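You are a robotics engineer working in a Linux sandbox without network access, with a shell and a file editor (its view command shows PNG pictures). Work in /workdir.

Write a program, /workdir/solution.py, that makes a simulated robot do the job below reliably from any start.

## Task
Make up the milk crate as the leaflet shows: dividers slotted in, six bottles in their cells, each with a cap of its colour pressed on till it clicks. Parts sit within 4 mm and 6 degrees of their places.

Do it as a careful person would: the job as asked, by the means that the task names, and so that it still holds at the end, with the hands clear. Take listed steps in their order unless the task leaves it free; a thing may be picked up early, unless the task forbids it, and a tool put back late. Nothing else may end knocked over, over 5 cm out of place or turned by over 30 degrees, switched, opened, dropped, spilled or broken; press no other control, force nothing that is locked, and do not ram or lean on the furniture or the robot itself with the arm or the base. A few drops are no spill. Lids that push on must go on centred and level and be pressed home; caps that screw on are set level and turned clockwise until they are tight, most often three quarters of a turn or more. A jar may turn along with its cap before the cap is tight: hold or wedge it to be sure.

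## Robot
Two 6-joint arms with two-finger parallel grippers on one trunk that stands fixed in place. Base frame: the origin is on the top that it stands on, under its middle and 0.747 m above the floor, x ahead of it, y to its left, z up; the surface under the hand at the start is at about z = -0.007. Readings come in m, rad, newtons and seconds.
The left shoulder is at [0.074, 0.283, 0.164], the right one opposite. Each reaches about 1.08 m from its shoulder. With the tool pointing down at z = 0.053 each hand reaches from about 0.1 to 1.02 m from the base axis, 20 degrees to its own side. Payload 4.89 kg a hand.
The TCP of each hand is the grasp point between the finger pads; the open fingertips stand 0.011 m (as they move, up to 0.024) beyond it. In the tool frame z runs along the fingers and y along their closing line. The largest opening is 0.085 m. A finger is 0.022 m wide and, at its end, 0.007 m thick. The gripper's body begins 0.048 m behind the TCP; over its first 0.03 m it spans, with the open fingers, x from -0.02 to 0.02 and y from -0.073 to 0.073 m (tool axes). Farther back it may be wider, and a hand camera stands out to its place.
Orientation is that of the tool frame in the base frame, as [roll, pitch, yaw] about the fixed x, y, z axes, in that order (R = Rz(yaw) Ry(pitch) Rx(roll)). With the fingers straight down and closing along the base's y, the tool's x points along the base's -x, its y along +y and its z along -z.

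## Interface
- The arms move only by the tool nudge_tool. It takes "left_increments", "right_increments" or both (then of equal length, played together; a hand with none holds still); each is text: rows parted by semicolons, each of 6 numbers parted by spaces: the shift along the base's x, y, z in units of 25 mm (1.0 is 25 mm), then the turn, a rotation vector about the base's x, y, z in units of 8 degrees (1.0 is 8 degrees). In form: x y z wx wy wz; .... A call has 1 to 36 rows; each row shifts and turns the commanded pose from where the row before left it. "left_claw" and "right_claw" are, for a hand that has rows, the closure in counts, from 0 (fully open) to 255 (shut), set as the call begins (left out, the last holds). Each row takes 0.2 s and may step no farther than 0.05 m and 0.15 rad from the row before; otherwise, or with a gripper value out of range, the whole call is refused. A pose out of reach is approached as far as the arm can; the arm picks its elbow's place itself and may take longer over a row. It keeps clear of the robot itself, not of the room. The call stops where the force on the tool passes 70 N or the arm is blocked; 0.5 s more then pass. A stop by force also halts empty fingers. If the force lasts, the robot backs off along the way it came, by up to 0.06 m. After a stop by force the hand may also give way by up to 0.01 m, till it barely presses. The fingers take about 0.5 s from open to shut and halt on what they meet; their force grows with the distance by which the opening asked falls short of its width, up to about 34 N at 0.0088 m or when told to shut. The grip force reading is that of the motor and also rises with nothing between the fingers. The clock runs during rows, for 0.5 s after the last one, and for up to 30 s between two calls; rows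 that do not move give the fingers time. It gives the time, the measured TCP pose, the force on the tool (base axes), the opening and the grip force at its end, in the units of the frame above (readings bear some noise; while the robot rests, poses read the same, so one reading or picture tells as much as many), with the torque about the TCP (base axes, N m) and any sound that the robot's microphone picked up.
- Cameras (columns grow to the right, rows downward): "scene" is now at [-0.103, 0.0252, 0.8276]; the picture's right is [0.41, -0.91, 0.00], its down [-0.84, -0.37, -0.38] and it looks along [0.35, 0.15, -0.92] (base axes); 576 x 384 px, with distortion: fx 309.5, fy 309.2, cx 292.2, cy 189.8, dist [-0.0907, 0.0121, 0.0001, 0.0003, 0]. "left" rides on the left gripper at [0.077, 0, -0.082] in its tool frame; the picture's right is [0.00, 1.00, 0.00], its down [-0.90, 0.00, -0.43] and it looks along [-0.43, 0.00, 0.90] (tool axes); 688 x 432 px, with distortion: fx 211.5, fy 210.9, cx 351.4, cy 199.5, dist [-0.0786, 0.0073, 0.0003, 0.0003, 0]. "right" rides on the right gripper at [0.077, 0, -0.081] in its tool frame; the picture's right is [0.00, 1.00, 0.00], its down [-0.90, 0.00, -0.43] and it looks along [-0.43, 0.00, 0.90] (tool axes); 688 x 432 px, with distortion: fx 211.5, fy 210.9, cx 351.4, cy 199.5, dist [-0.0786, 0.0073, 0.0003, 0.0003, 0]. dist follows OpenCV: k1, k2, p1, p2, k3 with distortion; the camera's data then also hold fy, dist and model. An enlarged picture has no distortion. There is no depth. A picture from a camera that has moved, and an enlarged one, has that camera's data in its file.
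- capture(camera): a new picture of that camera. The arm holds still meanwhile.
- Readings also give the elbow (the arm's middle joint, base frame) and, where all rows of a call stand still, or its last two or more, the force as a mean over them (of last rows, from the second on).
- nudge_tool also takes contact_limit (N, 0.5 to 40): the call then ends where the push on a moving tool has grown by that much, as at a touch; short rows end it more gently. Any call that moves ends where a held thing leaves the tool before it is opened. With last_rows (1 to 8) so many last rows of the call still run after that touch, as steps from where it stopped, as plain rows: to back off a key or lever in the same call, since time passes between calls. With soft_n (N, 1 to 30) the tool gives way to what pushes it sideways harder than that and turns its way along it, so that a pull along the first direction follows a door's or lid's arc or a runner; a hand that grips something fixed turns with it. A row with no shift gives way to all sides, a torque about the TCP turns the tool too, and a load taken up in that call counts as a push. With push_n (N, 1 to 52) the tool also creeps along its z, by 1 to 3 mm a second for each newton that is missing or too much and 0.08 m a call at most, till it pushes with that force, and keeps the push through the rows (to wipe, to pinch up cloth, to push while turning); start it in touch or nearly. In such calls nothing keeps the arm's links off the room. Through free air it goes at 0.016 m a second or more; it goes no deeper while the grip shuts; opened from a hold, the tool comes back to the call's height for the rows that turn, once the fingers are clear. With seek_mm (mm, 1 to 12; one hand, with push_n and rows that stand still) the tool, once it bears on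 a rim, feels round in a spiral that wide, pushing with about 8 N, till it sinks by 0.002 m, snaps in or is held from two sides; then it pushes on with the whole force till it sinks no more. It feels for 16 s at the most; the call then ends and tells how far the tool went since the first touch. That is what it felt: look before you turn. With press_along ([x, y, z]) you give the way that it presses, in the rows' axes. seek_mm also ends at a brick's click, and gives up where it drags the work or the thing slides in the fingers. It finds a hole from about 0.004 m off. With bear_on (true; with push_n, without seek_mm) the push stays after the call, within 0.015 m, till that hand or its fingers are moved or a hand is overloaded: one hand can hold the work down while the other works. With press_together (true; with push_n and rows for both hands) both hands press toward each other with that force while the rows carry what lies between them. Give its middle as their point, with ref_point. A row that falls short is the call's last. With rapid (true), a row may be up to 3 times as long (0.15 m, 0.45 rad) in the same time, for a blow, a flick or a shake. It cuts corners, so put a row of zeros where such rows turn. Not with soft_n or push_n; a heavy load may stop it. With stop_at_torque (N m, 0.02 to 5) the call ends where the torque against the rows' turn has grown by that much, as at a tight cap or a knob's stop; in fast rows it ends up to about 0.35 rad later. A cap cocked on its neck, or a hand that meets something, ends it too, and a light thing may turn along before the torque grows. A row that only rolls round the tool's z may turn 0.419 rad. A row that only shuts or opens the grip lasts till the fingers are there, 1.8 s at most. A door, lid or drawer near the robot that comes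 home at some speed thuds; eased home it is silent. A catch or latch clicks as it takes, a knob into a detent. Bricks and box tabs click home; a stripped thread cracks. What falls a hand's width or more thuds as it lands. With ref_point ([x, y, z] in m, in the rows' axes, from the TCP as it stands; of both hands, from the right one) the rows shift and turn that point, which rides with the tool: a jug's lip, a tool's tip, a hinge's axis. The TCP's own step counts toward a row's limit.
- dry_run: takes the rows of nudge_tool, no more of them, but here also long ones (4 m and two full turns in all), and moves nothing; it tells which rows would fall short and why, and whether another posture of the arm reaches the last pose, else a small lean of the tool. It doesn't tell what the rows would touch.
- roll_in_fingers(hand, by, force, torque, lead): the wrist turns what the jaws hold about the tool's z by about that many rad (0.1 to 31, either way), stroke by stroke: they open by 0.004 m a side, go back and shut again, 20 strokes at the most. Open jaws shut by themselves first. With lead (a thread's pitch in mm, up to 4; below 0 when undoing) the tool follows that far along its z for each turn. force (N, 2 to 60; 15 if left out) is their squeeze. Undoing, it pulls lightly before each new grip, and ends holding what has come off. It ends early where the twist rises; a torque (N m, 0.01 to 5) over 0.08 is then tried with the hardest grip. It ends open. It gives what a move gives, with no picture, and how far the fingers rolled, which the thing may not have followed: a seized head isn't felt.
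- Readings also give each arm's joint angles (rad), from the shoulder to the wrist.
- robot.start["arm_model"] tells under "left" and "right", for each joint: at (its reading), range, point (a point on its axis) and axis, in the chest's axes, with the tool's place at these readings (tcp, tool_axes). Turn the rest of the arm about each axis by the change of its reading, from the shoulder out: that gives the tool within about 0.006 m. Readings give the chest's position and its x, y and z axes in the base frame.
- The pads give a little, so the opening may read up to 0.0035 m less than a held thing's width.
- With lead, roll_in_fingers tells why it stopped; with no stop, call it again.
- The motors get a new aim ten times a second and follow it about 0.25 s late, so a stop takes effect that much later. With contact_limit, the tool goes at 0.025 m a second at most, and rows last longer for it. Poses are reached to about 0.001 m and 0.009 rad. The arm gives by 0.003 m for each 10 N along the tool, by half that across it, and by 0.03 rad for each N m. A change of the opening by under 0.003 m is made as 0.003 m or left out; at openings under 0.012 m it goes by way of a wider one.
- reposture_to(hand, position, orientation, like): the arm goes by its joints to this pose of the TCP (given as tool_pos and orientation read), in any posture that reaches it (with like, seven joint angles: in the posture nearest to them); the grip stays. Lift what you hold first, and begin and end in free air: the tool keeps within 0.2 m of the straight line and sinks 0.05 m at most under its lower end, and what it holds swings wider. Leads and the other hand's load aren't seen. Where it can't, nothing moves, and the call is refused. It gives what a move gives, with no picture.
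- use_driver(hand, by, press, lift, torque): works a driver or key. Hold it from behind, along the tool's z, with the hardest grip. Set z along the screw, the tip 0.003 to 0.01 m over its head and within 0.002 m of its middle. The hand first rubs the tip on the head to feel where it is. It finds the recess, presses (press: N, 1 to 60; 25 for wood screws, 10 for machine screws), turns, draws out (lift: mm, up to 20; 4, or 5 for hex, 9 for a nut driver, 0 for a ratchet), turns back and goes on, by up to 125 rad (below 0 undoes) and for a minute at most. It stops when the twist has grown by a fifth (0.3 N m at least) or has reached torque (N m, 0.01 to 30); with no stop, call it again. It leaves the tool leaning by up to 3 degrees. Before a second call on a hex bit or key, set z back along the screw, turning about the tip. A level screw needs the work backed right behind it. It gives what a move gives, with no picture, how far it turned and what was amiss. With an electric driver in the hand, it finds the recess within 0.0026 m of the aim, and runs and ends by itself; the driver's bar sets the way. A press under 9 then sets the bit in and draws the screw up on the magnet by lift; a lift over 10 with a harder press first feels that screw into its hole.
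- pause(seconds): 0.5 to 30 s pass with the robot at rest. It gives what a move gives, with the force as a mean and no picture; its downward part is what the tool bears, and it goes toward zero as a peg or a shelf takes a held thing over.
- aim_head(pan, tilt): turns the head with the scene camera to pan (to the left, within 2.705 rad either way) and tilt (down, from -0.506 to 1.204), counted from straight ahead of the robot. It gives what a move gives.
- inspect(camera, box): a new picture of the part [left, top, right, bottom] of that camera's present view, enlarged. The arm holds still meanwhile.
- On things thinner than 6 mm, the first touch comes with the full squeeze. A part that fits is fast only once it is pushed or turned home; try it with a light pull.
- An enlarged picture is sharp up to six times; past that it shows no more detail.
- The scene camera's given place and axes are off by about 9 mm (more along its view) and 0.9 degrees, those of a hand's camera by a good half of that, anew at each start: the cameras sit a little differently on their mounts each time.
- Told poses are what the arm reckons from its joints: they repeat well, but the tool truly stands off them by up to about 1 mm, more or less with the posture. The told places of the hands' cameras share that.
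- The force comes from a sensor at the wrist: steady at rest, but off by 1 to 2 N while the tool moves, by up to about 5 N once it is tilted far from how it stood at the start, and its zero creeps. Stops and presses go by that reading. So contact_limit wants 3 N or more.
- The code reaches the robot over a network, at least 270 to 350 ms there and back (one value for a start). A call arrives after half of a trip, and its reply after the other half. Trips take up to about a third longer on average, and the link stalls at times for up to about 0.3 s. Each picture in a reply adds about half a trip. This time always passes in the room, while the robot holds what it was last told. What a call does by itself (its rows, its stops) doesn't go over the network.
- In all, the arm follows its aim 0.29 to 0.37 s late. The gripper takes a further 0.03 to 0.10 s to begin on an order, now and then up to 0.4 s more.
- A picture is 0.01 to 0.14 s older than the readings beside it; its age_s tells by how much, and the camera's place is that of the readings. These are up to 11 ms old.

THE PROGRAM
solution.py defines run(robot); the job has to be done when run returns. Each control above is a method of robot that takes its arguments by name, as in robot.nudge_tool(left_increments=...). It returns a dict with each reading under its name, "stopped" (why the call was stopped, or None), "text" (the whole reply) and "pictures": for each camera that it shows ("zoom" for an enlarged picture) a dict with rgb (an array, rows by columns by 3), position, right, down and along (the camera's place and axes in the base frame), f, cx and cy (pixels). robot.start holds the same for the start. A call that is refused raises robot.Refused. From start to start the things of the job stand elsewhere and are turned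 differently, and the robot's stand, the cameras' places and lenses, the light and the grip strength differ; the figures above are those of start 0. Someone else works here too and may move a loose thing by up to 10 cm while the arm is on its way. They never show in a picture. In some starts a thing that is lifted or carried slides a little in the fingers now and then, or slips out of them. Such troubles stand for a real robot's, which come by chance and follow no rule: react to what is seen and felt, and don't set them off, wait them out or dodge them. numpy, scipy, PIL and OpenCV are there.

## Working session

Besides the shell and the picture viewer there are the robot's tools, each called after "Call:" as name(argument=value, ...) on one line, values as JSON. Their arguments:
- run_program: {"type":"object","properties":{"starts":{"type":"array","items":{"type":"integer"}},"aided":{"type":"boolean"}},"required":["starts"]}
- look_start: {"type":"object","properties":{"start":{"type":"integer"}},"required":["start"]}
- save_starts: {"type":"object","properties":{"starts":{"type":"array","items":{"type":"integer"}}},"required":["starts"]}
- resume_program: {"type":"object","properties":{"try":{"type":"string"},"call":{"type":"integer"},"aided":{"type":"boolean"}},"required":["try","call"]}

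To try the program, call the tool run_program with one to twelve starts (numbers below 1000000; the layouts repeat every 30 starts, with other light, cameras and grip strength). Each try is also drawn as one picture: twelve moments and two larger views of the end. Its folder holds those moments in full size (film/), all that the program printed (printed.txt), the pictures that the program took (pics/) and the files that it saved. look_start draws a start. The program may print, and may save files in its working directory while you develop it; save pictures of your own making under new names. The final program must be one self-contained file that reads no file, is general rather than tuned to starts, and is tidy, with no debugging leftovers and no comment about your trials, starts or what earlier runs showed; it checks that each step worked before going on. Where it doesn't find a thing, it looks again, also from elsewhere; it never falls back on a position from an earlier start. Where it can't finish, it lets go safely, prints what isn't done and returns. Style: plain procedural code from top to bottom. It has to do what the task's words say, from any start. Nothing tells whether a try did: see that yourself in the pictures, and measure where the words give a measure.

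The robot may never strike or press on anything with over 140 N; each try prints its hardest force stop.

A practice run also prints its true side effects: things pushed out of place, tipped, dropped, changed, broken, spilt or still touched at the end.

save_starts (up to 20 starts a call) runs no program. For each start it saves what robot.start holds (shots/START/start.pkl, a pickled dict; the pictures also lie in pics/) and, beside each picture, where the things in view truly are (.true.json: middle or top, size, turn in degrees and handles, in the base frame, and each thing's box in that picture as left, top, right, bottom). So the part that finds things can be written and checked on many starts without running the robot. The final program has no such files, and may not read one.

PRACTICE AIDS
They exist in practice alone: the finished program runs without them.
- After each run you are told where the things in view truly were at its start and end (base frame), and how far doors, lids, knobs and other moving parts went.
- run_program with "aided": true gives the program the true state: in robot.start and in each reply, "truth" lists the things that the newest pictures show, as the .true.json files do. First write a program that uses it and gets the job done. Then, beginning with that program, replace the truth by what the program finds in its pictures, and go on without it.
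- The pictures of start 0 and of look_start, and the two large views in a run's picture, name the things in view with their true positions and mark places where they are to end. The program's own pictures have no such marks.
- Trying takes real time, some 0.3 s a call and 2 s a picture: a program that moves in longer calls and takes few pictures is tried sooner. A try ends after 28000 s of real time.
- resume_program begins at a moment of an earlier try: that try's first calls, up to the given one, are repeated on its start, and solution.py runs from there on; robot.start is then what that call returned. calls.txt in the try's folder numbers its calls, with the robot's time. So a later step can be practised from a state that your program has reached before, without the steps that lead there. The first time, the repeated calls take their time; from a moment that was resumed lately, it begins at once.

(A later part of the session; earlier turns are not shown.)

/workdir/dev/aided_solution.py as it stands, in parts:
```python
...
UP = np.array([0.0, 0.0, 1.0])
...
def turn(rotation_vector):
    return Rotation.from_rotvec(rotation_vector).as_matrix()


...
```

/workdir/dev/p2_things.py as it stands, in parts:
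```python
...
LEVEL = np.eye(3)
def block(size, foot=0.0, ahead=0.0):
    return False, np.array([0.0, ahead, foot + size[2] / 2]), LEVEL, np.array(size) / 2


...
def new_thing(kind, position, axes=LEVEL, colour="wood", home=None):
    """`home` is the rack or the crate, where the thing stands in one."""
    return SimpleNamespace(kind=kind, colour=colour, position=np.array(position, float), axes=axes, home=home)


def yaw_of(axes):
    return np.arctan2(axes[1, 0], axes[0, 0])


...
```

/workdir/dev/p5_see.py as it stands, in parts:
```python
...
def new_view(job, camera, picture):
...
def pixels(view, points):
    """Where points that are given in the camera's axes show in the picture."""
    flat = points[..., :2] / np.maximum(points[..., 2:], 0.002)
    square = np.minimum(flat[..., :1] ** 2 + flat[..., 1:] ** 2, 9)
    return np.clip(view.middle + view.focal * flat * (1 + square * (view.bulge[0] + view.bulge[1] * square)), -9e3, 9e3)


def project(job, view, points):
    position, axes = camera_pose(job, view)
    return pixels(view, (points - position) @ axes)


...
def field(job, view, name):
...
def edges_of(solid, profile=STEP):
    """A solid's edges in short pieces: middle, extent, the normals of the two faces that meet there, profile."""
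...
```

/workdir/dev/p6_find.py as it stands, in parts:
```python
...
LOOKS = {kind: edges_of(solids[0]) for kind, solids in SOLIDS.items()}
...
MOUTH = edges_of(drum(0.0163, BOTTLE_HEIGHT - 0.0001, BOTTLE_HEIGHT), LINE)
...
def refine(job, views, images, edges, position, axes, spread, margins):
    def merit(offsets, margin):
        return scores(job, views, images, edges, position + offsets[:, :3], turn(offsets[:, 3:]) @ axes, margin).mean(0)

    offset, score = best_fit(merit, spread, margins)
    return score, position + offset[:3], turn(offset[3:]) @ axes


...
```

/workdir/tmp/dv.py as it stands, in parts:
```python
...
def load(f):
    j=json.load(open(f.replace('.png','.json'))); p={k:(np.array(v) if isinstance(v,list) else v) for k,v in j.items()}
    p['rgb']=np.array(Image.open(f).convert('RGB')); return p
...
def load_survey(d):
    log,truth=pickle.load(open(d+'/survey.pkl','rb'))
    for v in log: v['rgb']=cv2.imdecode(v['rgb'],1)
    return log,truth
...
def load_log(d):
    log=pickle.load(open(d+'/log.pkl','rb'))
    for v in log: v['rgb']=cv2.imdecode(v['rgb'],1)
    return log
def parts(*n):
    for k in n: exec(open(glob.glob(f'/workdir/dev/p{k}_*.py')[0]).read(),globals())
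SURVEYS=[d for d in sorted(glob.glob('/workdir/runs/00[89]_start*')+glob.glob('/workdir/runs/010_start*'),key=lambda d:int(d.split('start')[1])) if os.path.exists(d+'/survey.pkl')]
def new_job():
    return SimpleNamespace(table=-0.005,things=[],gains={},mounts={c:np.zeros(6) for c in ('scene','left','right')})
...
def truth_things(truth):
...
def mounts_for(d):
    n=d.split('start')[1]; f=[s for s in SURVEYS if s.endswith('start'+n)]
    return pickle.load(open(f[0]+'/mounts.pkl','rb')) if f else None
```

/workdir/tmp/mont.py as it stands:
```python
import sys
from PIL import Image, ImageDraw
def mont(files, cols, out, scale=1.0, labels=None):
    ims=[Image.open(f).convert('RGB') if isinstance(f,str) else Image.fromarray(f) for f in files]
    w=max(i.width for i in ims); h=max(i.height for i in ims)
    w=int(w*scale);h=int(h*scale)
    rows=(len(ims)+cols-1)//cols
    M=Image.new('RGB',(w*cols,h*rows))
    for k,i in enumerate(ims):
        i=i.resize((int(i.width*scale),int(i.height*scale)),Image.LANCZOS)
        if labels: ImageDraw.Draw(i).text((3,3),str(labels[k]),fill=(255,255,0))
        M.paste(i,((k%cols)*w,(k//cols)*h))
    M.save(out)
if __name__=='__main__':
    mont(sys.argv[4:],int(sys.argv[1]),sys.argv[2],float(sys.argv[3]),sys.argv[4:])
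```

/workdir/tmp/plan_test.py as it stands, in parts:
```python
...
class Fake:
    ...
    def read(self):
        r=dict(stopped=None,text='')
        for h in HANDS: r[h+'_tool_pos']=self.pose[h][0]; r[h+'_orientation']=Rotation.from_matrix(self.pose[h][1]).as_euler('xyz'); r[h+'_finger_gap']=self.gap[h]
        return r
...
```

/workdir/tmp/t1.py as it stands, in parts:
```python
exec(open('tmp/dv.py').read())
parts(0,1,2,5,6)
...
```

Call:
run_program(starts=[0,2,4,5,7,10,11,16,25,29,36,45], aided=true)

```text
start 0: the program ran to its end; ended at 86 s after 56 calls; force stops 0; side effects: none; picture: runs/022_start0/film.png
truly, at the start (base frame, m): milk crate middle [0.395, 0.071, 0.026], turned -86.0 degrees; long divider middle [0.49, -0.156, 0.038], turned -92.0 degrees; short divider middle [0.4, -0.153, 0.038], turned -92.0 degrees; short divider middle [0.445, -0.154, 0.038], turned -92.0 degrees; whole milk bottle middle [0.401, 0.381, 0.066], turned -32.0 degrees; whole milk bottle middle [0.234, -0.042, 0.066], turned -14.0 degrees; semi-skimmed milk bottle middle [0.411, 0.273, 0.066], turned -160.0 degrees; semi-skimmed milk bottle middle [0.165, 0.49, 0.066], turned 68.0 degrees; skimmed milk bottle middle [0.355, 0.501, 0.066], turned 163.0 degrees; blue bottle cap middle [0.174, 0.195, 0.0], turned -27.0 degrees; blue bottle cap middle [0.256, 0.158, 0.0], turned -173.0 degrees; green bottle cap middle [0.436, -0.279, 0.0], turned -30.0 degrees; green bottle cap middle [0.135, -0.122, 0.0], turned 75.0 degrees; red bottle cap middle [0.232, -0.181, 0.0], turned -94.0 degrees; red bottle cap middle [0.319, -0.243, 0.0], turned 157.0 degrees; divider rack middle [0.445, -0.154, 0.005], turned -92.0 degrees
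truly, at the end (base frame, m): milk crate middle [0.395, 0.071, 0.026], turned -86.0 degrees; long divider middle [0.49, -0.156, 0.038], turned -92.0 degrees; short divider middle [0.4, -0.153, 0.038], turned -92.0 degrees; short divider middle [0.445, -0.154, 0.038], turned -92.0 degrees; whole milk bottle middle [0.401, 0.381, 0.066], turned -32.0 degrees; whole milk bottle middle [0.234, -0.042, 0.066], turned -14.0 degrees; semi-skimmed milk bottle middle [0.411, 0.273, 0.066], turned -160.0 degrees; skimmed milk bottle middle [0.355, 0.501, 0.066], turned 163.0 degrees; skimmed milk bottle middle [0.228, 0.405, 0.066], turned 131.0 degrees; blue bottle cap middle [0.174, 0.195, 0.0], turned -27.0 degrees; blue bottle cap middle [0.256, 0.158, 0.0], turned -173.0 degrees; green bottle cap middle [0.436, -0.279, 0.0], turned -30.0 degrees; green bottle cap middle [0.135, -0.122, 0.0], turned 75.0 degrees; red bottle cap middle [0.232, -0.181, 0.0], turned -94.0 degrees; red bottle cap middle [0.319, -0.243, 0.0], turned 157.0 degrees; leaflet middle [0.652, 0.027, 0.126], turned -87.0 degrees

start 2: the program ran to its end; ended at 50 s after 36 calls; force stops 0; side effects: none; picture: runs/022_start2/film.png
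truly, at the start (base frame, m): milk crate middle [0.256, -0.138, 0.029], turned -52.0 degrees; long divider middle [0.529, -0.305, 0.041], turned -94.0 degrees; short divider middle [0.439, -0.299, 0.041], turned -94.0 degrees; short divider middle [0.484, -0.302, 0.041], turned -94.0 degrees; whole milk bottle middle [-0.059, 0.251, 0.069], turned -131.0 degrees; whole milk bottle middle [0.102, -0.172, 0.069], turned -162.0 degrees; semi-skimmed milk bottle middle [0.213, 0.22, 0.069], turned 127.0 degrees; semi-skimmed milk bottle middle [0.057, 0.105, 0.069], turned -144.0 degrees; skimmed milk bottle middle [-0.088, -0.045, 0.069], turned 60.0 degrees; skimmed milk bottle middle [0.247, 0.112, 0.069], turned -117.0 degrees; green bottle cap middle [0.403, -0.099, 0.003], turned 45.0 degrees; green bottle cap middle [0.393, -0.46, 0.003], turned 30.0 degrees; red bottle cap middle [0.372, -0.007, 0.003], turned 67.0 degrees; red bottle cap middle [0.314, -0.35, 0.003], turned 129.0 degrees; leaflet middle [0.607, 0.453, 0.129], turned 125.0 degrees; divider rack middle [0.484, -0.302, 0.008], turned -94.0 degrees
truly, at the end (base frame, m): milk crate middle [0.256, -0.138, 0.029], turned -52.0 degrees; long divider middle [0.529, -0.305, 0.041], turned -94.0 degrees; short divider middle [0.439, -0.299, 0.041], turned -94.0 degrees; short divider middle [0.484, -0.302, 0.041], turned -94.0 degrees; whole milk bottle middle [-0.059, 0.251, 0.069], turned -131.0 degrees; whole milk bottle middle [0.102, -0.172, 0.069], turned -162.0 degrees; semi-skimmed milk bottle middle [0.213, 0.22, 0.069], turned 127.0 degrees; semi-skimmed milk bottle middle [0.057, 0.105, 0.069], turned -144.0 degrees; skimmed milk bottle middle [-0.088, -0.045, 0.069], turned 60.0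 degrees; skimmed milk bottle middle [0.247, 0.112, 0.069], turned -117.0 degrees; blue bottle cap middle [0.146, -0.313, 0.003], turned 132.0 degrees; blue bottle cap middle [0.222, -0.389, 0.003], turned -156.0 degrees; green bottle cap middle [0.403, -0.099, 0.003], turned 45.0 degrees; green bottle cap middle [0.393, -0.46, 0.003], turned 30.0 degrees; red bottle cap middle [0.372, -0.007, 0.003], turned 67.0 degrees; red bottle cap middle [0.314, -0.35, 0.003], turned 129.0 degrees

start 4: the program ran to its end; ended at 84 s after 56 calls; force stops 0; side effects: none; picture: runs/022_start4/film.png
truly, at the start (base frame, m): milk crate middle [0.263, 0.161, 0.026], turned -174.0 degrees; long divider middle [0.399, -0.111, 0.038], turned -60.0 degrees; short divider middle [0.32, -0.155, 0.038], turned -60.0 degrees; short divider middle [0.36, -0.133, 0.038], turned -60.0 degrees; whole milk bottle middle [0.427, 0.414, 0.066], turned 95.0 degrees; whole milk bottle middle [0.233, 0.306, 0.066], turned -99.0 degrees; semi-skimmed milk bottle middle [0.078, 0.165, 0.066], turned 24.0 degrees; semi-skimmed milk bottle middle [0.228, 0.438, 0.066], turned 13.0 degrees; skimmed milk bottle middle [0.048, 0.546, 0.066], turned 54.0 degrees; skimmed milk bottle middle [-0.125, 0.259, 0.021], turned 90.0 degrees; blue bottle cap middle [0.184, -0.203, 0.0], turned -104.0 degrees; blue bottle cap middle [0.289, 0.036, 0.0], turned 67.0 degrees; green bottle cap middle [0.382, 0.04, 0.0], turned 104.0 degrees; green bottle cap middle [0.27, -0.312, 0.0], turned 148.0 degrees; red bottle cap middle [0.209, -0.049, 0.0], turned -12.0 degrees; red bottle cap middle [0.094, -0.061, 0.0], turned 31.0 degrees
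truly, at the end (base frame, m): milk crate middle [0.263, 0.161, 0.026], turned -174.0 degrees; long divider middle [0.399, -0.111, 0.038], turned -60.0 degrees; short divider middle [0.32, -0.155, 0.038], turned -60.0 degrees; short divider middle [0.36, -0.133, 0.038], turned -60.0 degrees; whole milk bottle middle [0.427, 0.414, 0.066], turned 95.0 degrees; whole milk bottle middle [0.233, 0.306, 0.066], turned -99.0 degrees; semi-skimmed milk bottle middle [0.078, 0.165, 0.066], turned 24.0 degrees; semi-skimmed milk bottle middle [0.228, 0.438, 0.066], turned 13.0 degrees; skimmed milk bottle middle [0.048, 0.546, 0.066], turned 54.0 degrees; skimmed milk bottle middle [-0.125, 0.259, 0.021], turned 90.0 degrees; blue bottle cap middle [0.184, -0.203, 0.0], turned -104.0 degrees; blue bottle cap middle [0.289, 0.036, 0.0], turned 67.0 degrees; green bottle cap middle [0.382, 0.04, 0.0], turned 104.0 degrees; green bottle cap middle [0.27, -0.312, 0.0], turned 148.0 degrees; red bottle cap middle [0.209, -0.049, 0.0], turned -12.0 degrees; red bottle cap middle [0.094, -0.061, 0.0], turned 31.0 degrees

start 5: the program ran to its end; ended at 81 s after 56 calls; force stops 0; side effects: none; picture: runs/022_start5/film.png
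truly, at the start (base frame, m): milk crate middle [0.325, -0.039, 0.033], turned -83.0 degrees; long divider middle [0.525, -0.21, 0.045], turned -80.0 degrees; short divider middle [0.436, -0.226, 0.045], turned -80.0 degrees; short divider middle [0.481, -0.218, 0.045], turned -80.0 degrees; whole milk bottle middle [0.238, 0.164, 0.073], turned 153.0 degrees; whole milk bottle middle [0.126, 0.145, 0.073], turned -66.0 degrees; semi-skimmed milk bottle middle [0.235, 0.371, 0.073], turned -133.0 degrees; semi-skimmed milk bottle middle [0.431, 0.147, 0.073], turned 112.0 degrees; skimmed milk bottle middle [0.148, 0.016, 0.073], turned 37.0 degrees; skimmed milk bottle middle [0.174, 0.252, 0.073], turned -98.0 degrees; blue bottle cap middle [0.312, -0.288, 0.007], turned -86.0 degrees; blue bottle cap middle [0.293, -0.222, 0.007], turned -178.0 degrees; green bottle cap middle [0.356, -0.197, 0.007], turned -67.0 degrees; green bottle cap middle [0.463, -0.38, 0.007], turned 92.0 degrees; red bottle cap middle [0.142, -0.082, 0.007], turned -43.0 degrees; red bottle cap middle [0.102, -0.257, 0.007], turned -110.0 degrees
truly, at the end (base frame, m): milk crate middle [0.325, -0.039, 0.033], turned -83.0 degrees; long divider middle [0.525, -0.21, 0.045], turned -80.0 degrees; short divider middle [0.436, -0.226, 0.045], turned -80.0 degrees; short divider middle [0.481, -0.218, 0.045], turned -80.0 degrees; whole milk bottle middle [0.238, 0.164, 0.073], turned 153.0 degrees; whole milk bottle middle [0.126, 0.145, 0.073], turned -66.0 degrees; semi-skimmed milk bottle middle [0.235, 0.371, 0.073], turned -133.0 degrees; semi-skimmed milk bottle middle [0.431, 0.147, 0.073], turned 112.0 degrees; skimmed milk bottle middle [0.148, 0.016, 0.073], turned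 37.0 degrees; skimmed milk bottle middle [0.174, 0.252, 0.073], turned -98.0 degrees; blue bottle cap middle [0.312, -0.288, 0.007], turned -86.0 degrees; blue bottle cap middle [0.293, -0.222, 0.007], turned -178.0 degrees; green bottle cap middle [0.356, -0.197, 0.007], turned -67.0 degrees; green bottle cap middle [0.463, -0.38, 0.007], turned 92.0 degrees; red bottle cap middle [0.142, -0.082, 0.007], turned -43.0 degrees; red bottle cap middle [0.102, -0.257, 0.007], turned -110.0 degrees

start 7: the program ran to its end; ended at 89 s after 56 calls; force stops 0; side effects: none; picture: runs/022_start7/film.png
truly, at the start (base frame, m): milk crate middle [0.246, -0.028, 0.031], turned -170.0 degrees; long divider middle [0.463, -0.289, 0.043], turned -96.0 degrees; short divider middle [0.373, -0.279, 0.043], turned -96.0 degrees; short divider middle [0.418, -0.284, 0.043], turned -96.0 degrees; whole milk bottle middle [0.324, 0.175, 0.071], turned 95.0 degrees; whole milk bottle middle [0.122, 0.106, 0.071], turned 128.0 degrees; semi-skimmed milk bottle middle [0.255, 0.263, 0.071], turned -105.0 degrees; semi-skimmed milk bottle middle [0.435, 0.1, 0.071], turned 154.0 degrees; skimmed milk bottle middle [0.437, -0.057, 0.071], turned -113.0 degrees; skimmed milk bottle middle [0.136, 0.215, 0.071], turned -48.0 degrees; blue bottle cap middle [0.379, -0.442, 0.005], turned 94.0 degrees; green bottle cap middle [0.289, -0.467, 0.005], turned -174.0 degrees; green bottle cap middle [0.4, -0.143, 0.005], turned 115.0 degrees; red bottle cap middle [0.279, -0.265, 0.005], turned 167.0 degrees; red bottle cap middle [0.322, -0.15, 0.005], turned -172.0 degrees; leaflet middle [0.612, -0.1, 0.131], turned -88.0 degrees
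truly, at the end (base frame, m): milk crate middle [0.246, -0.028, 0.031], turned -170.0 degrees; long divider middle [0.463, -0.289, 0.043], turned -96.0 degrees; short divider middle [0.373, -0.279, 0.043], turned -96.0 degrees; short divider middle [0.418, -0.284, 0.043], turned -96.0 degrees; whole milk bottle middle [0.324, 0.175, 0.071], turned 95.0 degrees; whole milk bottle middle [0.122, 0.106, 0.071], turned 128.0 degrees; semi-skimmed milk bottle middle [0.255, 0.263, 0.071], turned -105.0 degrees; semi-skimmed milk bottle middle [0.435, 0.1, 0.071], turned 154.0 degrees; skimmed milk bottle middle [0.437, -0.057, 0.071], turned -113.0 degrees; skimmed milk bottle middle [0.136, 0.215, 0.071], turned -48.0 degrees; blue bottle cap middle [0.379, -0.442, 0.005], turned 94.0 degrees; blue bottle cap middle [0.182, -0.485, 0.005], turned -80.0 degrees; green bottle cap middle [0.289, -0.467, 0.005], turned -174.0 degrees; green bottle cap middle [0.4, -0.143, 0.005], turned 115.0 degrees; red bottle cap middle [0.279, -0.265, 0.005], turned 167.0 degrees; red bottle cap middle [0.322, -0.15, 0.005], turned -172.0 degrees

start 10: the program ran to its end; ended at 88 s after 56 calls; force stops 0; side effects: none; picture: runs/022_start10/film.png
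truly, at the start (base frame, m): milk crate middle [0.367, 0.088, 0.027], turned 39.0 degrees; long divider middle [0.449, -0.186, 0.039], turned -94.0 degrees; short divider middle [0.359, -0.18, 0.039], turned -94.0 degrees; short divider middle [0.404, -0.183, 0.039], turned -94.0 degrees; whole milk bottle middle [0.166, 0.131, 0.067], turned 25.0 degrees; semi-skimmed milk bottle middle [0.305, 0.277, 0.067], turned 63.0 degrees; semi-skimmed milk bottle middle [0.447, 0.537, 0.067], turned 25.0 degrees; skimmed milk bottle middle [0.334, 0.369, 0.067], turned 77.0 degrees; skimmed milk bottle middle [0.512, 0.345, 0.067], turned -60.0 degrees; blue bottle cap middle [0.203, -0.312, 0.001], turned 1.0 degrees; blue bottle cap middle [0.073, 0.082, 0.001], turned -148.0 degrees; green bottle cap middle [0.162, -0.155, 0.001], turned 21.0 degrees; green bottle cap middle [0.077, -0.214, 0.001], turned -26.0 degrees; red bottle cap middle [0.246, -0.237, 0.001], turned -34.0 degrees; red bottle cap middle [0.181, -0.053, 0.001], turned -48.0 degrees; leaflet middle [0.609, 0.061, 0.126], turned -97.0 degrees
truly, at the end (base frame, m): milk crate middle [0.367, 0.088, 0.027], turned 39.0 degrees; long divider middle [0.449, -0.186, 0.039], turned -94.0 degrees; short divider middle [0.359, -0.18, 0.039], turned -94.0 degrees; short divider middle [0.404, -0.183, 0.039], turned -94.0 degrees; whole milk bottle middle [0.248, 0.417, 0.067], turned -20.0 degrees; whole milk bottle middle [0.166, 0.131, 0.067], turned 25.0 degrees; semi-skimmed milk bottle middle [0.305, 0.277, 0.067], turned 63.0 degrees; semi-skimmed milk bottle middle [0.447, 0.537, 0.067], turned 25.0 degrees; skimmed milk bottle middle [0.334, 0.369, 0.067], turned 77.0 degrees; skimmed milk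 bottle middle [0.512, 0.345, 0.067], turned -60.0 degrees; blue bottle cap middle [0.203, -0.312, 0.001], turned 1.0 degrees; blue bottle cap middle [0.073, 0.082, 0.001], turned -148.0 degrees; green bottle cap middle [0.162, -0.155, 0.001], turned 21.0 degrees; green bottle cap middle [0.077, -0.214, 0.001], turned -26.0 degrees; red bottle cap middle [0.246, -0.237, 0.001], turned -34.0 degrees; red bottle cap middle [0.181, -0.053, 0.001], turned -48.0 degrees

start 11: the program ran to its end; ended at 85 s after 56 calls; force stops 0; side effects: none; picture: runs/022_start11/film.png
truly, at the start (base frame, m): milk crate middle [0.319, -0.023, 0.025], turned -69.0 degrees; long divider middle [0.434, -0.265, 0.037], turned -104.0 degrees; short divider middle [0.347, -0.243, 0.037], turned -104.0 degrees; short divider middle [0.39, -0.254, 0.037], turned -104.0 degrees; whole milk bottle middle [0.421, 0.173, 0.065], turned -111.0 degrees; whole milk bottle middle [0.438, 0.284, 0.065], turned 174.0 degrees; semi-skimmed milk bottle middle [0.248, 0.189, 0.065], turned -54.0 degrees; semi-skimmed milk bottle middle [0.215, 0.315, 0.065], turned -27.0 degrees; skimmed milk bottle middle [0.1, 0.035, 0.065], turned 111.0 degrees; skimmed milk bottle middle [0.051, 0.119, 0.065], turned 64.0 degrees; blue bottle cap middle [0.167, -0.063, -0.001], turned 36.0 degrees; blue bottle cap middle [0.471, -0.099, -0.001], turned -115.0 degrees; green bottle cap middle [0.229, -0.196, -0.001], turned 132.0 degrees; green bottle cap middle [0.268, -0.298, -0.001], turned 115.0 degrees; red bottle cap middle [0.459, 0.012, -0.001], turned 80.0 degrees; leaflet middle [0.614, 0.013, 0.125], turned -85.0 degrees
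truly, at the end (base frame, m): milk crate middle [0.319, -0.023, 0.025], turned -69.0 degrees; long divider middle [0.434, -0.265, 0.037], turned -104.0 degrees; short divider middle [0.347, -0.243, 0.037], turned -104.0 degrees; short divider middle [0.39, -0.254, 0.037], turned -104.0 degrees; whole milk bottle middle [0.421, 0.173, 0.065], turned -111.0 degrees; whole milk bottle middle [0.438, 0.284, 0.065], turned 174.0 degrees; semi-skimmed milk bottle middle [0.248, 0.189, 0.065], turned -54.0 degrees; semi-skimmed milk bottle middle [0.215, 0.315, 0.065], turned -27.0 degrees; skimmed milk bottle middle [0.1, 0.035, 0.065], turned 111.0 degrees; skimmed milk bottle middle [0.051, 0.119, 0.065], turned 64.0 degrees; blue bottle cap middle [0.167, -0.063, -0.001], turned 36.0 degrees; blue bottle cap middle [0.471, -0.099, -0.001], turned -115.0 degrees; green bottle cap middle [0.229, -0.196, -0.001], turned 132.0 degrees; green bottle cap middle [0.268, -0.298, -0.001], turned 115.0 degrees; red bottle cap middle [0.303, -0.442, -0.001], turned 57.0 degrees; red bottle cap middle [0.459, 0.012, -0.001], turned 80.0 degrees

start 16: the program ran to its end; ended at 87 s after 56 calls; force stops 0; side effects: none; picture: runs/022_start16/film.png
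truly, at the start (base frame, m): milk crate middle [0.324, -0.145, 0.028], turned -173.0 degrees; long divider middle [0.431, -0.332, 0.04], turned -83.0 degrees; short divider middle [0.342, -0.343, 0.04], turned -83.0 degrees; short divider middle [0.386, -0.337, 0.04], turned -83.0 degrees; whole milk bottle middle [0.35, 0.005, 0.068], turned -69.0 degrees; whole milk bottle middle [0.218, 0.337, 0.068], turned 87.0 degrees; semi-skimmed milk bottle middle [0.248, 0.149, 0.068], turned -92.0 degrees; semi-skimmed milk bottle middle [0.354, 0.164, 0.068], turned 161.0 degrees; skimmed milk bottle middle [0.032, 0.154, 0.068], turned 101.0 degrees; skimmed milk bottle middle [0.224, 0.045, 0.068], turned 84.0 degrees; blue bottle cap middle [0.085, -0.089, 0.002], turned 51.0 degrees; blue bottle cap middle [0.223, -0.295, 0.002], turned -13.0 degrees; green bottle cap middle [0.371, -0.471, 0.002], turned 30.0 degrees; green bottle cap middle [0.075, -0.305, 0.002], turned 63.0 degrees; red bottle cap middle [0.269, -0.399, 0.002], turned -6.0 degrees; red bottle cap middle [0.086, -0.195, 0.002], turned 13.0 degrees
truly, at the end (base frame, m): milk crate middle [0.324, -0.145, 0.028], turned -173.0 degrees; long divider middle [0.431, -0.332, 0.04], turned -83.0 degrees; short divider middle [0.342, -0.343, 0.04], turned -83.0 degrees; short divider middle [0.386, -0.337, 0.04], turned -83.0 degrees; whole milk bottle middle [0.35, 0.005, 0.068], turned -69.0 degrees; whole milk bottle middle [0.218, 0.337, 0.068], turned 87.0 degrees; semi-skimmed milk bottle middle [0.248, 0.149, 0.068], turned -92.0 degrees; semi-skimmed milk bottle middle [0.354, 0.164, 0.068], turned 161.0 degrees; skimmed milk bottle middle [0.032, 0.154, 0.068], turned 101.0 degrees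; skimmed milk bottle middle [0.224, 0.045, 0.068], turned 84.0 degrees; blue bottle cap middle [0.085, -0.089, 0.002], turned 51.0 degrees; blue bottle cap middle [0.223, -0.295, 0.002], turned -13.0 degrees; green bottle cap middle [0.371, -0.471, 0.002], turned 30.0 degrees; green bottle cap middle [0.075, -0.305, 0.002], turned 63.0 degrees; red bottle cap middle [0.269, -0.399, 0.002], turned -6.0 degrees; red bottle cap middle [0.086, -0.195, 0.002], turned 13.0 degrees

start 25: the program ran to its end; ended at 90 s after 56 calls; force stops 0; side effects: none; picture: runs/022_start25/film.png
truly, at the start (base frame, m): milk crate middle [0.236, -0.101, 0.031], turned -62.0 degrees; long divider middle [0.486, -0.223, 0.043], turned -57.0 degrees; short divider middle [0.41, -0.272, 0.043], turned -57.0 degrees; short divider middle [0.448, -0.248, 0.043], turned -57.0 degrees; whole milk bottle middle [0.099, 0.064, 0.071], turned 53.0 degrees; whole milk bottle middle [0.035, -0.097, 0.071], turned -49.0 degrees; semi-skimmed milk bottle middle [0.041, 0.144, 0.071], turned -152.0 degrees; semi-skimmed milk bottle middle [-0.055, -0.13, 0.071], turned 149.0 degrees; skimmed milk bottle middle [0.21, 0.27, 0.071], turned 179.0 degrees; skimmed milk bottle middle [0.382, -0.084, 0.071], turned 39.0 degrees; blue bottle cap middle [0.296, 0.061, 0.005], turned -118.0 degrees; blue bottle cap middle [0.222, -0.385, 0.005], turned 27.0 degrees; green bottle cap middle [0.304, -0.329, 0.005], turned 140.0 degrees; green bottle cap middle [0.335, -0.525, 0.005], turned 57.0 degrees; red bottle cap middle [0.107, -0.208, 0.005], turned 133.0 degrees; red bottle cap middle [0.129, -0.289, 0.005], turned -27.0 degrees
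truly, at the end (base frame, m): milk crate middle [0.236, -0.101, 0.031], turned -62.0 degrees; long divider middle [0.486, -0.223, 0.043], turned -57.0 degrees; short divider middle [0.41, -0.272, 0.043], turned -57.0 degrees; short divider middle [0.448, -0.248, 0.043], turned -57.0 degrees; whole milk bottle middle [0.099, 0.064, 0.071], turned 53.0 degrees; whole milk bottle middle [0.035, -0.097, 0.071], turned -49.0 degrees; semi-skimmed milk bottle middle [0.041, 0.144, 0.071], turned -152.0 degrees; semi-skimmed milk bottle middle [-0.055, -0.13, 0.071], turned 149.0 degrees; skimmed milk bottle middle [0.21, 0.27, 0.071], turned 179.0 degrees; skimmed milk bottle middle [0.382, -0.084, 0.071], turned 39.0 degrees; blue bottle cap middle [0.296, 0.061, 0.005], turned -118.0 degrees; blue bottle cap middle [0.222, -0.385, 0.005], turned 27.0 degrees; green bottle cap middle [0.304, -0.329, 0.005], turned 140.0 degrees; green bottle cap middle [0.335, -0.525, 0.005], turned 57.0 degrees; red bottle cap middle [0.107, -0.208, 0.005], turned 133.0 degrees; red bottle cap middle [0.129, -0.289, 0.005], turned -27.0 degrees

start 29: the program ran to its end; ended at 89 s after 56 calls; force stops 0; side effects: none; picture: runs/022_start29/film.png
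truly, at the start (base frame, m): milk crate middle [0.345, -0.146, 0.025], turned -178.0 degrees; long divider middle [0.437, -0.393, 0.037], turned -87.0 degrees; short divider middle [0.347, -0.398, 0.037], turned -87.0 degrees; short divider middle [0.392, -0.396, 0.037], turned -87.0 degrees; whole milk bottle middle [0.177, 0.033, 0.065], turned 39.0 degrees; whole milk bottle middle [0.317, 0.102, 0.065], turned 85.0 degrees; semi-skimmed milk bottle middle [0.022, 0.151, 0.065], turned -64.0 degrees; semi-skimmed milk bottle middle [0.492, 0.267, 0.065], turned -163.0 degrees; skimmed milk bottle middle [0.267, 0.22, 0.065], turned 159.0 degrees; skimmed milk bottle middle [0.377, -0.007, 0.065], turned 145.0 degrees; blue bottle cap middle [0.127, -0.237, -0.001], turned -93.0 degrees; blue bottle cap middle [0.154, -0.139, -0.001], turned -175.0 degrees; green bottle cap middle [0.213, -0.42, -0.001], turned -15.0 degrees; green bottle cap middle [0.207, -0.533, -0.001], turned 0.0 degrees; red bottle cap middle [0.257, -0.036, -0.001], turned 93.0 degrees; red bottle cap middle [0.29, -0.585, -0.001], turned -171.0 degrees
truly, at the end (base frame, m): milk crate middle [0.345, -0.146, 0.025], turned -178.0 degrees; long divider middle [0.437, -0.393, 0.037], turned -87.0 degrees; short divider middle [0.347, -0.398, 0.037], turned -87.0 degrees; short divider middle [0.392, -0.396, 0.037], turned -87.0 degrees; whole milk bottle middle [0.177, 0.033, 0.065], turned 39.0 degrees; whole milk bottle middle [0.317, 0.102, 0.065], turned 85.0 degrees; semi-skimmed milk bottle middle [0.022, 0.151, 0.065], turned -64.0 degrees; semi-skimmed milk bottle middle [0.492, 0.267, 0.065], turned -163.0 degrees; skimmed milk bottle middle [0.267, 0.22, 0.065], turned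 159.0 degrees; skimmed milk bottle middle [0.377, -0.007, 0.065], turned 145.0 degrees; blue bottle cap middle [0.127, -0.237, -0.001], turned -93.0 degrees; blue bottle cap middle [0.154, -0.139, -0.001], turned -175.0 degrees; green bottle cap middle [0.213, -0.42, -0.001], turned -15.0 degrees; green bottle cap middle [0.207, -0.533, -0.001], turned 0.0 degrees; red bottle cap middle [0.257, -0.036, -0.001], turned 93.0 degrees; red bottle cap middle [0.29, -0.585, -0.001], turned -171.0 degrees

start 36: the program ran to its end; ended at 90 s after 56 calls; force stops 0; side effects: none; picture: runs/022_start36/film.png
truly, at the start (base frame, m): milk crate middle [0.239, -0.082, 0.031], turned -23.0 degrees; long divider middle [0.482, -0.294, 0.043], turned -79.0 degrees; short divider middle [0.394, -0.312, 0.043], turned -79.0 degrees; short divider middle [0.438, -0.303, 0.043], turned -79.0 degrees; whole milk bottle middle [0.289, 0.252, 0.026], turned -66.0 degrees; whole milk bottle middle [0.414, 0.041, 0.071], turned 42.0 degrees; semi-skimmed milk bottle middle [0.324, 0.208, 0.071], turned -117.0 degrees; semi-skimmed milk bottle middle [0.445, 0.237, 0.071], turned -93.0 degrees; skimmed milk bottle middle [0.118, 0.077, 0.071], turned -75.0 degrees; skimmed milk bottle middle [0.244, 0.088, 0.071], turned -137.0 degrees; blue bottle cap middle [0.304, -0.285, 0.005], turned 50.0 degrees; blue bottle cap middle [0.219, -0.269, 0.005], turned 89.0 degrees; green bottle cap middle [0.148, -0.277, 0.005], turned 17.0 degrees; green bottle cap middle [0.424, -0.121, 0.005], turned 43.0 degrees; red bottle cap middle [0.178, -0.459, 0.005], turned -176.0 degrees; red bottle cap middle [0.32, -0.389, 0.005], turned 80.0 degrees
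truly, at the end (base frame, m): milk crate middle [0.239, -0.082, 0.031], turned -23.0 degrees; long divider middle [0.482, -0.294, 0.043], turned -79.0 degrees; short divider middle [0.394, -0.312, 0.043], turned -79.0 degrees; short divider middle [0.438, -0.303, 0.043], turned -79.0 degrees; whole milk bottle middle [0.289, 0.252, 0.026], turned -66.0 degrees; whole milk bottle middle [0.414, 0.041, 0.071], turned 42.0 degrees; semi-skimmed milk bottle middle [0.324, 0.208, 0.071], turned -117.0 degrees; semi-skimmed milk bottle middle [0.445, 0.237, 0.071], turned -93.0 degrees; skimmed milk bottle middle [0.118, 0.077, 0.071], turned -75.0 degrees; skimmed milk bottle middle [0.244, 0.088, 0.071], turned -137.0 degrees; blue bottle cap middle [0.304, -0.285, 0.005], turned 50.0 degrees; blue bottle cap middle [0.219, -0.269, 0.005], turned 89.0 degrees; green bottle cap middle [0.148, -0.277, 0.005], turned 17.0 degrees; green bottle cap middle [0.424, -0.121, 0.005], turned 43.0 degrees; red bottle cap middle [0.178, -0.459, 0.005], turned -176.0 degrees; red bottle cap middle [0.32, -0.389, 0.005], turned 80.0 degrees

start 45: the program ran to its end; ended at 86 s after 56 calls; force stops 0; side effects: none; picture: runs/022_start45/film.png
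truly, at the start (base frame, m): milk crate middle [0.328, 0.096, 0.027], turned -48.0 degrees; long divider middle [0.461, -0.131, 0.039], turned -76.0 degrees; short divider middle [0.374, -0.153, 0.039], turned -76.0 degrees; short divider middle [0.418, -0.142, 0.039], turned -76.0 degrees; whole milk bottle middle [0.147, 0.094, 0.067], turned -52.0 degrees; whole milk bottle middle [0.327, 0.326, 0.067], turned -167.0 degrees; semi-skimmed milk bottle middle [0.211, 0.439, 0.067], turned 133.0 degrees; semi-skimmed milk bottle middle [0.189, 0.331, 0.067], turned -12.0 degrees; skimmed milk bottle middle [-0.047, 0.151, 0.022], turned -57.0 degrees; skimmed milk bottle middle [0.309, 0.443, 0.067], turned -114.0 degrees; blue bottle cap middle [0.285, -0.102, 0.001], turned 62.0 degrees; blue bottle cap middle [0.216, -0.223, 0.001], turned -137.0 degrees; green bottle cap middle [0.312, -0.221, 0.001], turned -66.0 degrees; green bottle cap middle [0.125, -0.147, 0.001], turned -126.0 degrees; red bottle cap middle [0.109, -0.028, 0.001], turned 11.0 degrees; red bottle cap middle [0.333, -0.317, 0.001], turned -137.0 degrees
truly, at the end (base frame, m): milk crate middle [0.328, 0.096, 0.027], turned -48.0 degrees; long divider middle [0.461, -0.131, 0.039], turned -76.0 degrees; short divider middle [0.374, -0.153, 0.039], turned -76.0 degrees; short divider middle [0.418, -0.142, 0.039], turned -76.0 degrees; whole milk bottle middle [0.147, 0.094, 0.067], turned -52.0 degrees; whole milk bottle middle [0.327, 0.326, 0.067], turned -167.0 degrees; semi-skimmed milk bottle middle [0.211, 0.439, 0.067], turned 133.0 degrees; semi-skimmed milk bottle middle [0.189, 0.331, 0.067], turned -12.0 degrees; skimmed milk bottle middle [-0.047, 0.151, 0.022], turned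 -57.0 degrees; skimmed milk bottle middle [0.309, 0.443, 0.067], turned -114.0 degrees; blue bottle cap middle [0.285, -0.102, 0.001], turned 62.0 degrees; blue bottle cap middle [0.216, -0.223, 0.001], turned -137.0 degrees; green bottle cap middle [0.312, -0.221, 0.001], turned -66.0 degrees; green bottle cap middle [0.125, -0.147, 0.001], turned -126.0 degrees; red bottle cap middle [0.109, -0.028, 0.001], turned 11.0 degrees; red bottle cap middle [0.333, -0.317, 0.001], turned -137.0 degrees
```

```bash
cd /workdir; grep -H "False\|0.04 True\|0.08 True" runs/022_*/printed.txt | cut -c1-90
cat >> dev/p6_find.py <<'E'

def calibrate(job, views, crate, height_doubt):
    """Fits how a camera sits on its mount, and the crate's pose with it, to that camera's close-ups of the crate."""
    corners = np.array([(x, y, z) for x in (-0.5, 0.5) for y in (-0.5, 0.5) for z in (1,)]) * CRATE
    seen = []
    for view in views:
        images, pose = [field(job, view, "wood")], (crate.position, crate.axes)
        _, *pose = refine(job, [view], images, LOOKS["crate"], *pose, [0.008] * 3 + [0, 0, 0.04], (0.025, 0.003))
        score, *pose = refine(job, [view], images, LOOKS["crate"], *pose, [0.001] * 3 + [0.01] * 3, (0.003, 0.001))
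        print('%.2f'%score,end=' ')
        if score > 0.2:
            seen.append((view, project(job, view, pose[0] + corners @ pose[1].T)))

    def misses(x):
        points = crate.position + x[6:9] + corners @ (turn(x[9] * UP) @ crate.axes).T
        result = [x[:3] / 0.01, x[3:6] / 0.015, [x[8] / height_doubt]]
        for view, places in seen:
            ahead = ((points - view.position) @ view.axes - x[:3]) @ turn(x[3:6])
            result.append(((pixels(view, ahead) - places) / view.focal * ahead[:, 2:] / 0.0005).ravel())
        return np.concatenate(result)

    fit = least_squares(misses, np.zeros(10), loss="soft_l1", x_scale=0.001)
    job.mounts[views[0].camera] = fit.x[:6]
    crate.position, crate.axes = crate.position + fit.x[6:9], turn(fit.x[9] * UP) @ crate.axes
    return np.sqrt(np.mean(fit.fun[7:]**2))*.5

E
cat >> tmp/dv.py <<'E'
NEW=sorted(glob.glob('/workdir/runs/022_start*'),key=lambda d:int(d.split('start')[1]))
def mounts_for(d):
    n=d.split('start')[1]; f=[s for s in NEW+SURVEYS if s.endswith('start'+n)]
    return pickle.load(open(f[0]+'/mounts.pkl','rb')) if f else None
E
cat > tmp/t2.py <<'E'
exec(open('tmp/dv.py').read())
parts(0,1,2,5,6)
if len(sys.argv)>2:
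    CRATE=CRATE-np.array([1,1,0])*float(sys.argv[2])/1000; LOOKS['crate']=edges_of(block(CRATE))
allr=[];Z=[]
for d in NEW[int(sys.argv[1])::2]:
    log,truth=load_survey(d); job=new_job(); T=truth_things(truth)
    V=[new_view(job,v['camera'],v) for v in log[3:]]
    c=[t for t in T if t.kind=='crate'][0]
    o=new_thing('crate',np.r_[c.position[:2]+np.random.normal(0,.006,2),-0.005],turn(np.random.normal(0,.02)*UP)@c.axes,'wood')
    f='runs/014_start'+d.split('start')[1]; tl=load_log(f) if os.path.exists(f) else []
    for h in ('right','left','scene'):
        W=[w for w,v in zip(V,log[3:]) if v['tag']=='cal' and v['camera']==h and 'dist' not in v]
        if len(W)<1: continue
        s=calibrate(job,W,o,0.01 if h!='scene' else 0.0003)
        errs=[]
        for v in tl:
          if v['tag']=='hover' and v.get('kind') in('bottle','cap') and 'dist' not in v and v['camera']==h:
            w=new_view(job,v['camera'],v); t=min([t for t in truth_things(v['truth']) if t.kind==v['kind']],key=lambda t:np.linalg.norm(t.position-v['at']))
            p0=np.r_[t.position[:2],o.position[2]]
            if t.kind=='bottle': _,p,R=refine(job,[w],[field(job,w,'glass')],MOUTH,p0,LEVEL,[.003,.003,0,0,0,0],(0.008,0.002))
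            else: _,p,R=refine(job,[w],[field(job,w,t.colour)],LOOKS['cap'],p0,LEVEL,[.003,.003,0,0,0,0],(0.008,0.0015))
            errs.append(((p-p0)@v['tool'][h][1]*1000)[:2])
        allr+=errs
        if h!='scene': Z.append([s,(o.position-c.position)[2]*1000])
        print(d[-7:],h,'rms %.2f %s %.1f  %s %s'%(s,((o.position-c.position)*1000).round(1),np.degrees(yaw_of(o.axes@c.axes.T)),(job.mounts[h][:3]*1000).round(1),np.degrees(job.mounts[h][3:]).round(2)),(len(errs),np.mean(errs,0).round(1).tolist()) if errs else '',flush=True)
    pickle.dump(job.mounts,open(d+'/mounts.pkl','wb'))
print('SUM',np.mean(allr,0),np.std(allr,0),np.mean(Z,0),np.std(Z,0))
E
export OMP_NUM_THREADS=1 OPENBLAS_NUM_THREADS=1; python tmp/t2.py 0 > tmp/o1.txt 2>&1 & python tmp/t2.py 1 > tmp/o2.txt 2>&1; wait; cat tmp/o1.txt tmp/o2.txt | grep -v scene
```

```text
runs/022_start2/printed.txt:left cal -1.6 -0.5 0.22 0.08 False None 49.2
runs/022_start2/printed.txt:left cal -1.6 0 0.3 0.08 False None 49.2
runs/022_start2/printed.txt:left cal -1.6 0 0.09 0.08 False None 49.2
runs/022_start2/printed.txt:left cal 1.6 0 0.09 0.08 False None 49.2
runs/022_start2/printed.txt:left cal 1.6 0 0.3 0.08 False None 49.2
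runs/022_start2/printed.txt:left cal 1.6 -0.5 0.22 0.08 False None 49.2
0.45 0.50 0.54 0.61 0.57 0.57 _start0 right rms 0.44 [ 0.1 -0.2  1.7] -0.5  [-4.6 -0.8  9.3] [ 0.33  0.27 -0.12] (4, [0.1, 0.2])
0.56 0.56 0.58 0.55 0.60 0.58 _start0 left rms 0.38 [ 0.4 -0.1  0.8] -0.3  [-6.2  3.7 -3.9] [-0.19 -0.21  0.07] (10, [0.2, -0.6])
0.55 0.59 0.63 0.57 0.53 0.54 _start4 right rms 0.47 [-0.7  0.2  0.1] 0.2  [-1.2  1.2  0.3] [-0.33 -0.1   0.21] 
0.54 0.54 0.52 0.60 0.60 0.58 _start4 left rms 0.45 [-0.8  0.3  0.3] 0.6  [  1.3  -2.7 -17.8] [-0.12  0.55  0.04] 
0.57 0.65 0.65 0.60 0.59 0.60 _start7 right rms 0.48 [-0.2 -0.8  1.9] 0.0  [ 3.2 -2.1 -5.3] [0.09 0.45 0.03] (13, [-0.3, -0.1])
0.57 0.60 0.61 0.62 0.64 0.62 _start7 left rms 0.29 [-0.1 -0.9  0.6] 0.2  [ 1.9 -0.2 -2.3] [-0.64  0.13  0.38] 
0.50 0.53 0.54 0.58 0.57 0.58 start11 right rms 0.40 [-0.1 -0.5  1.6] 0.2  [ 1.8 -2.8 -0.4] [-0.27  0.41 -0.42] (5, [0.6, -0.1])
0.62 0.59 0.58 0.69 0.66 0.68 start11 left rms 0.30 [-0.2 -0.1  0.4] -0.0  [ 4.1 -0.1 10.1] [-0.25  0.26 -0.25] (7, [-0.0, 0.1])
0.54 0.55 0.54 0.54 0.53 0.56 start25 right rms 0.37 [-0.3 -0.5  1.1] -0.0  [ -0.7   0.1 -14.3] [-0.29  0.89 -0.47] 
0.63 0.66 0.63 0.69 0.74 0.64 start25 left rms 0.39 [-1.1 -0.3  1.6] -0.4  [2.5 5.  8.7] [ 0.16 -0.04  0.35] 
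0.55 0.57 0.60 0.57 0.55 0.53 start36 right rms 0.49 [ 0.5 -0.1  1.5] -0.3  [-1.6 -4.2 -1.2] [-0.09  0.09  0.36] 
0.57 0.58 0.63 0.66 0.65 0.64 start36 left rms 0.62 [-0.3 -0.1  0.9] 0.7  [ 1.2 -5.2  0.1] [-0.17 -0.05 -0.41] 
SUM [ 0.0247 -0.1523] [0.5113 0.4086] [0.4233 1.0395] [0.0859 0.6019]
0.62 0.64 0.65 0.63 0.62 0.64 _start2 right rms 0.28 [0.3 0.2 1.5] -0.1  [ 6.7 -3.3  1.6] [-0.05  0.08  0.09] 
0.51 0.60 0.59 0.65 0.61 0.61 _start5 right rms 0.45 [-0.2 -0.5  1.1] 0.3  [ 1.7 -3.8  4.3] [-0.46 -0.34 -0.25] (12, [-0.3, 0.3])
0.51 0.53 0.57 0.63 0.61 0.60 _start5 left rms 0.43 [-0.9 -0.4  0.5] 0.1  [-3.7  0.3 -0.7] [-0.23 -0.03  0.48] (1, [-0.0, -0.7])
0.71 0.72 0.66 0.65 0.69 0.69 start10 right rms 0.28 [0.5 0.3 0.6] -0.1  [ 1.9 -0.9  4.7] [-0.1  -0.12  0.07] (2, [-0.7, -0.2])
0.56 0.60 0.60 0.63 0.62 0.65 start10 left rms 0.31 [ 0.2 -0.1  0.4] -0.2  [-1.4  2.7  9. ] [ 0.1   0.24 -0.36] (14, [0.1, 0.3])
0.54 0.66 0.59 0.57 0.56 0.59 start16 right rms 0.40 [-0.1 -0.6  0.9] -0.2  [1.5 0.5 4.2] [ 0.3   0.08 -0.19] (1, [-0.4, -0.5])
0.50 0.57 0.58 0.62 0.64 0.61 start16 left rms 0.39 [-0.4 -0.3  0.2] -0.3  [3.9 2.7 3.3] [-0.22  0.22 -0.49] (12, [0.3, 0.3])
0.66 0.69 0.67 0.66 0.58 0.67 start29 right rms 0.40 [-0.2 -0.6  1.3] -0.5  [0.1 3.6 8.5] [0.1  0.42 0.27] 
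0.49 0.57 0.54 0.60 0.64 0.60 start29 left rms 0.41 [-0.8 -0.9  0.4] -0.4  [ 3.   0.3 -7.4] [ 0.7   0.28 -0.67] 
0.52 0.58 0.62 0.64 0.59 0.61 start45 right rms 0.42 [0.8 0.2 1.3] 0.3  [ 5.1 -2.3 -8.6] [-0.44 -0.01 -0.1 ] 
0.58 0.61 0.57 0.63 0.69 0.70 start45 left rms 0.27 [-0.3 -0.1  0.4] 0.4  [ 1.6 -1.7 -8.9] [0.42 0.43 0.34] 
SUM [-0.0226  0.2401] [0.4259 0.3758] [0.3675 0.7902] [0.0646 0.4215]
```

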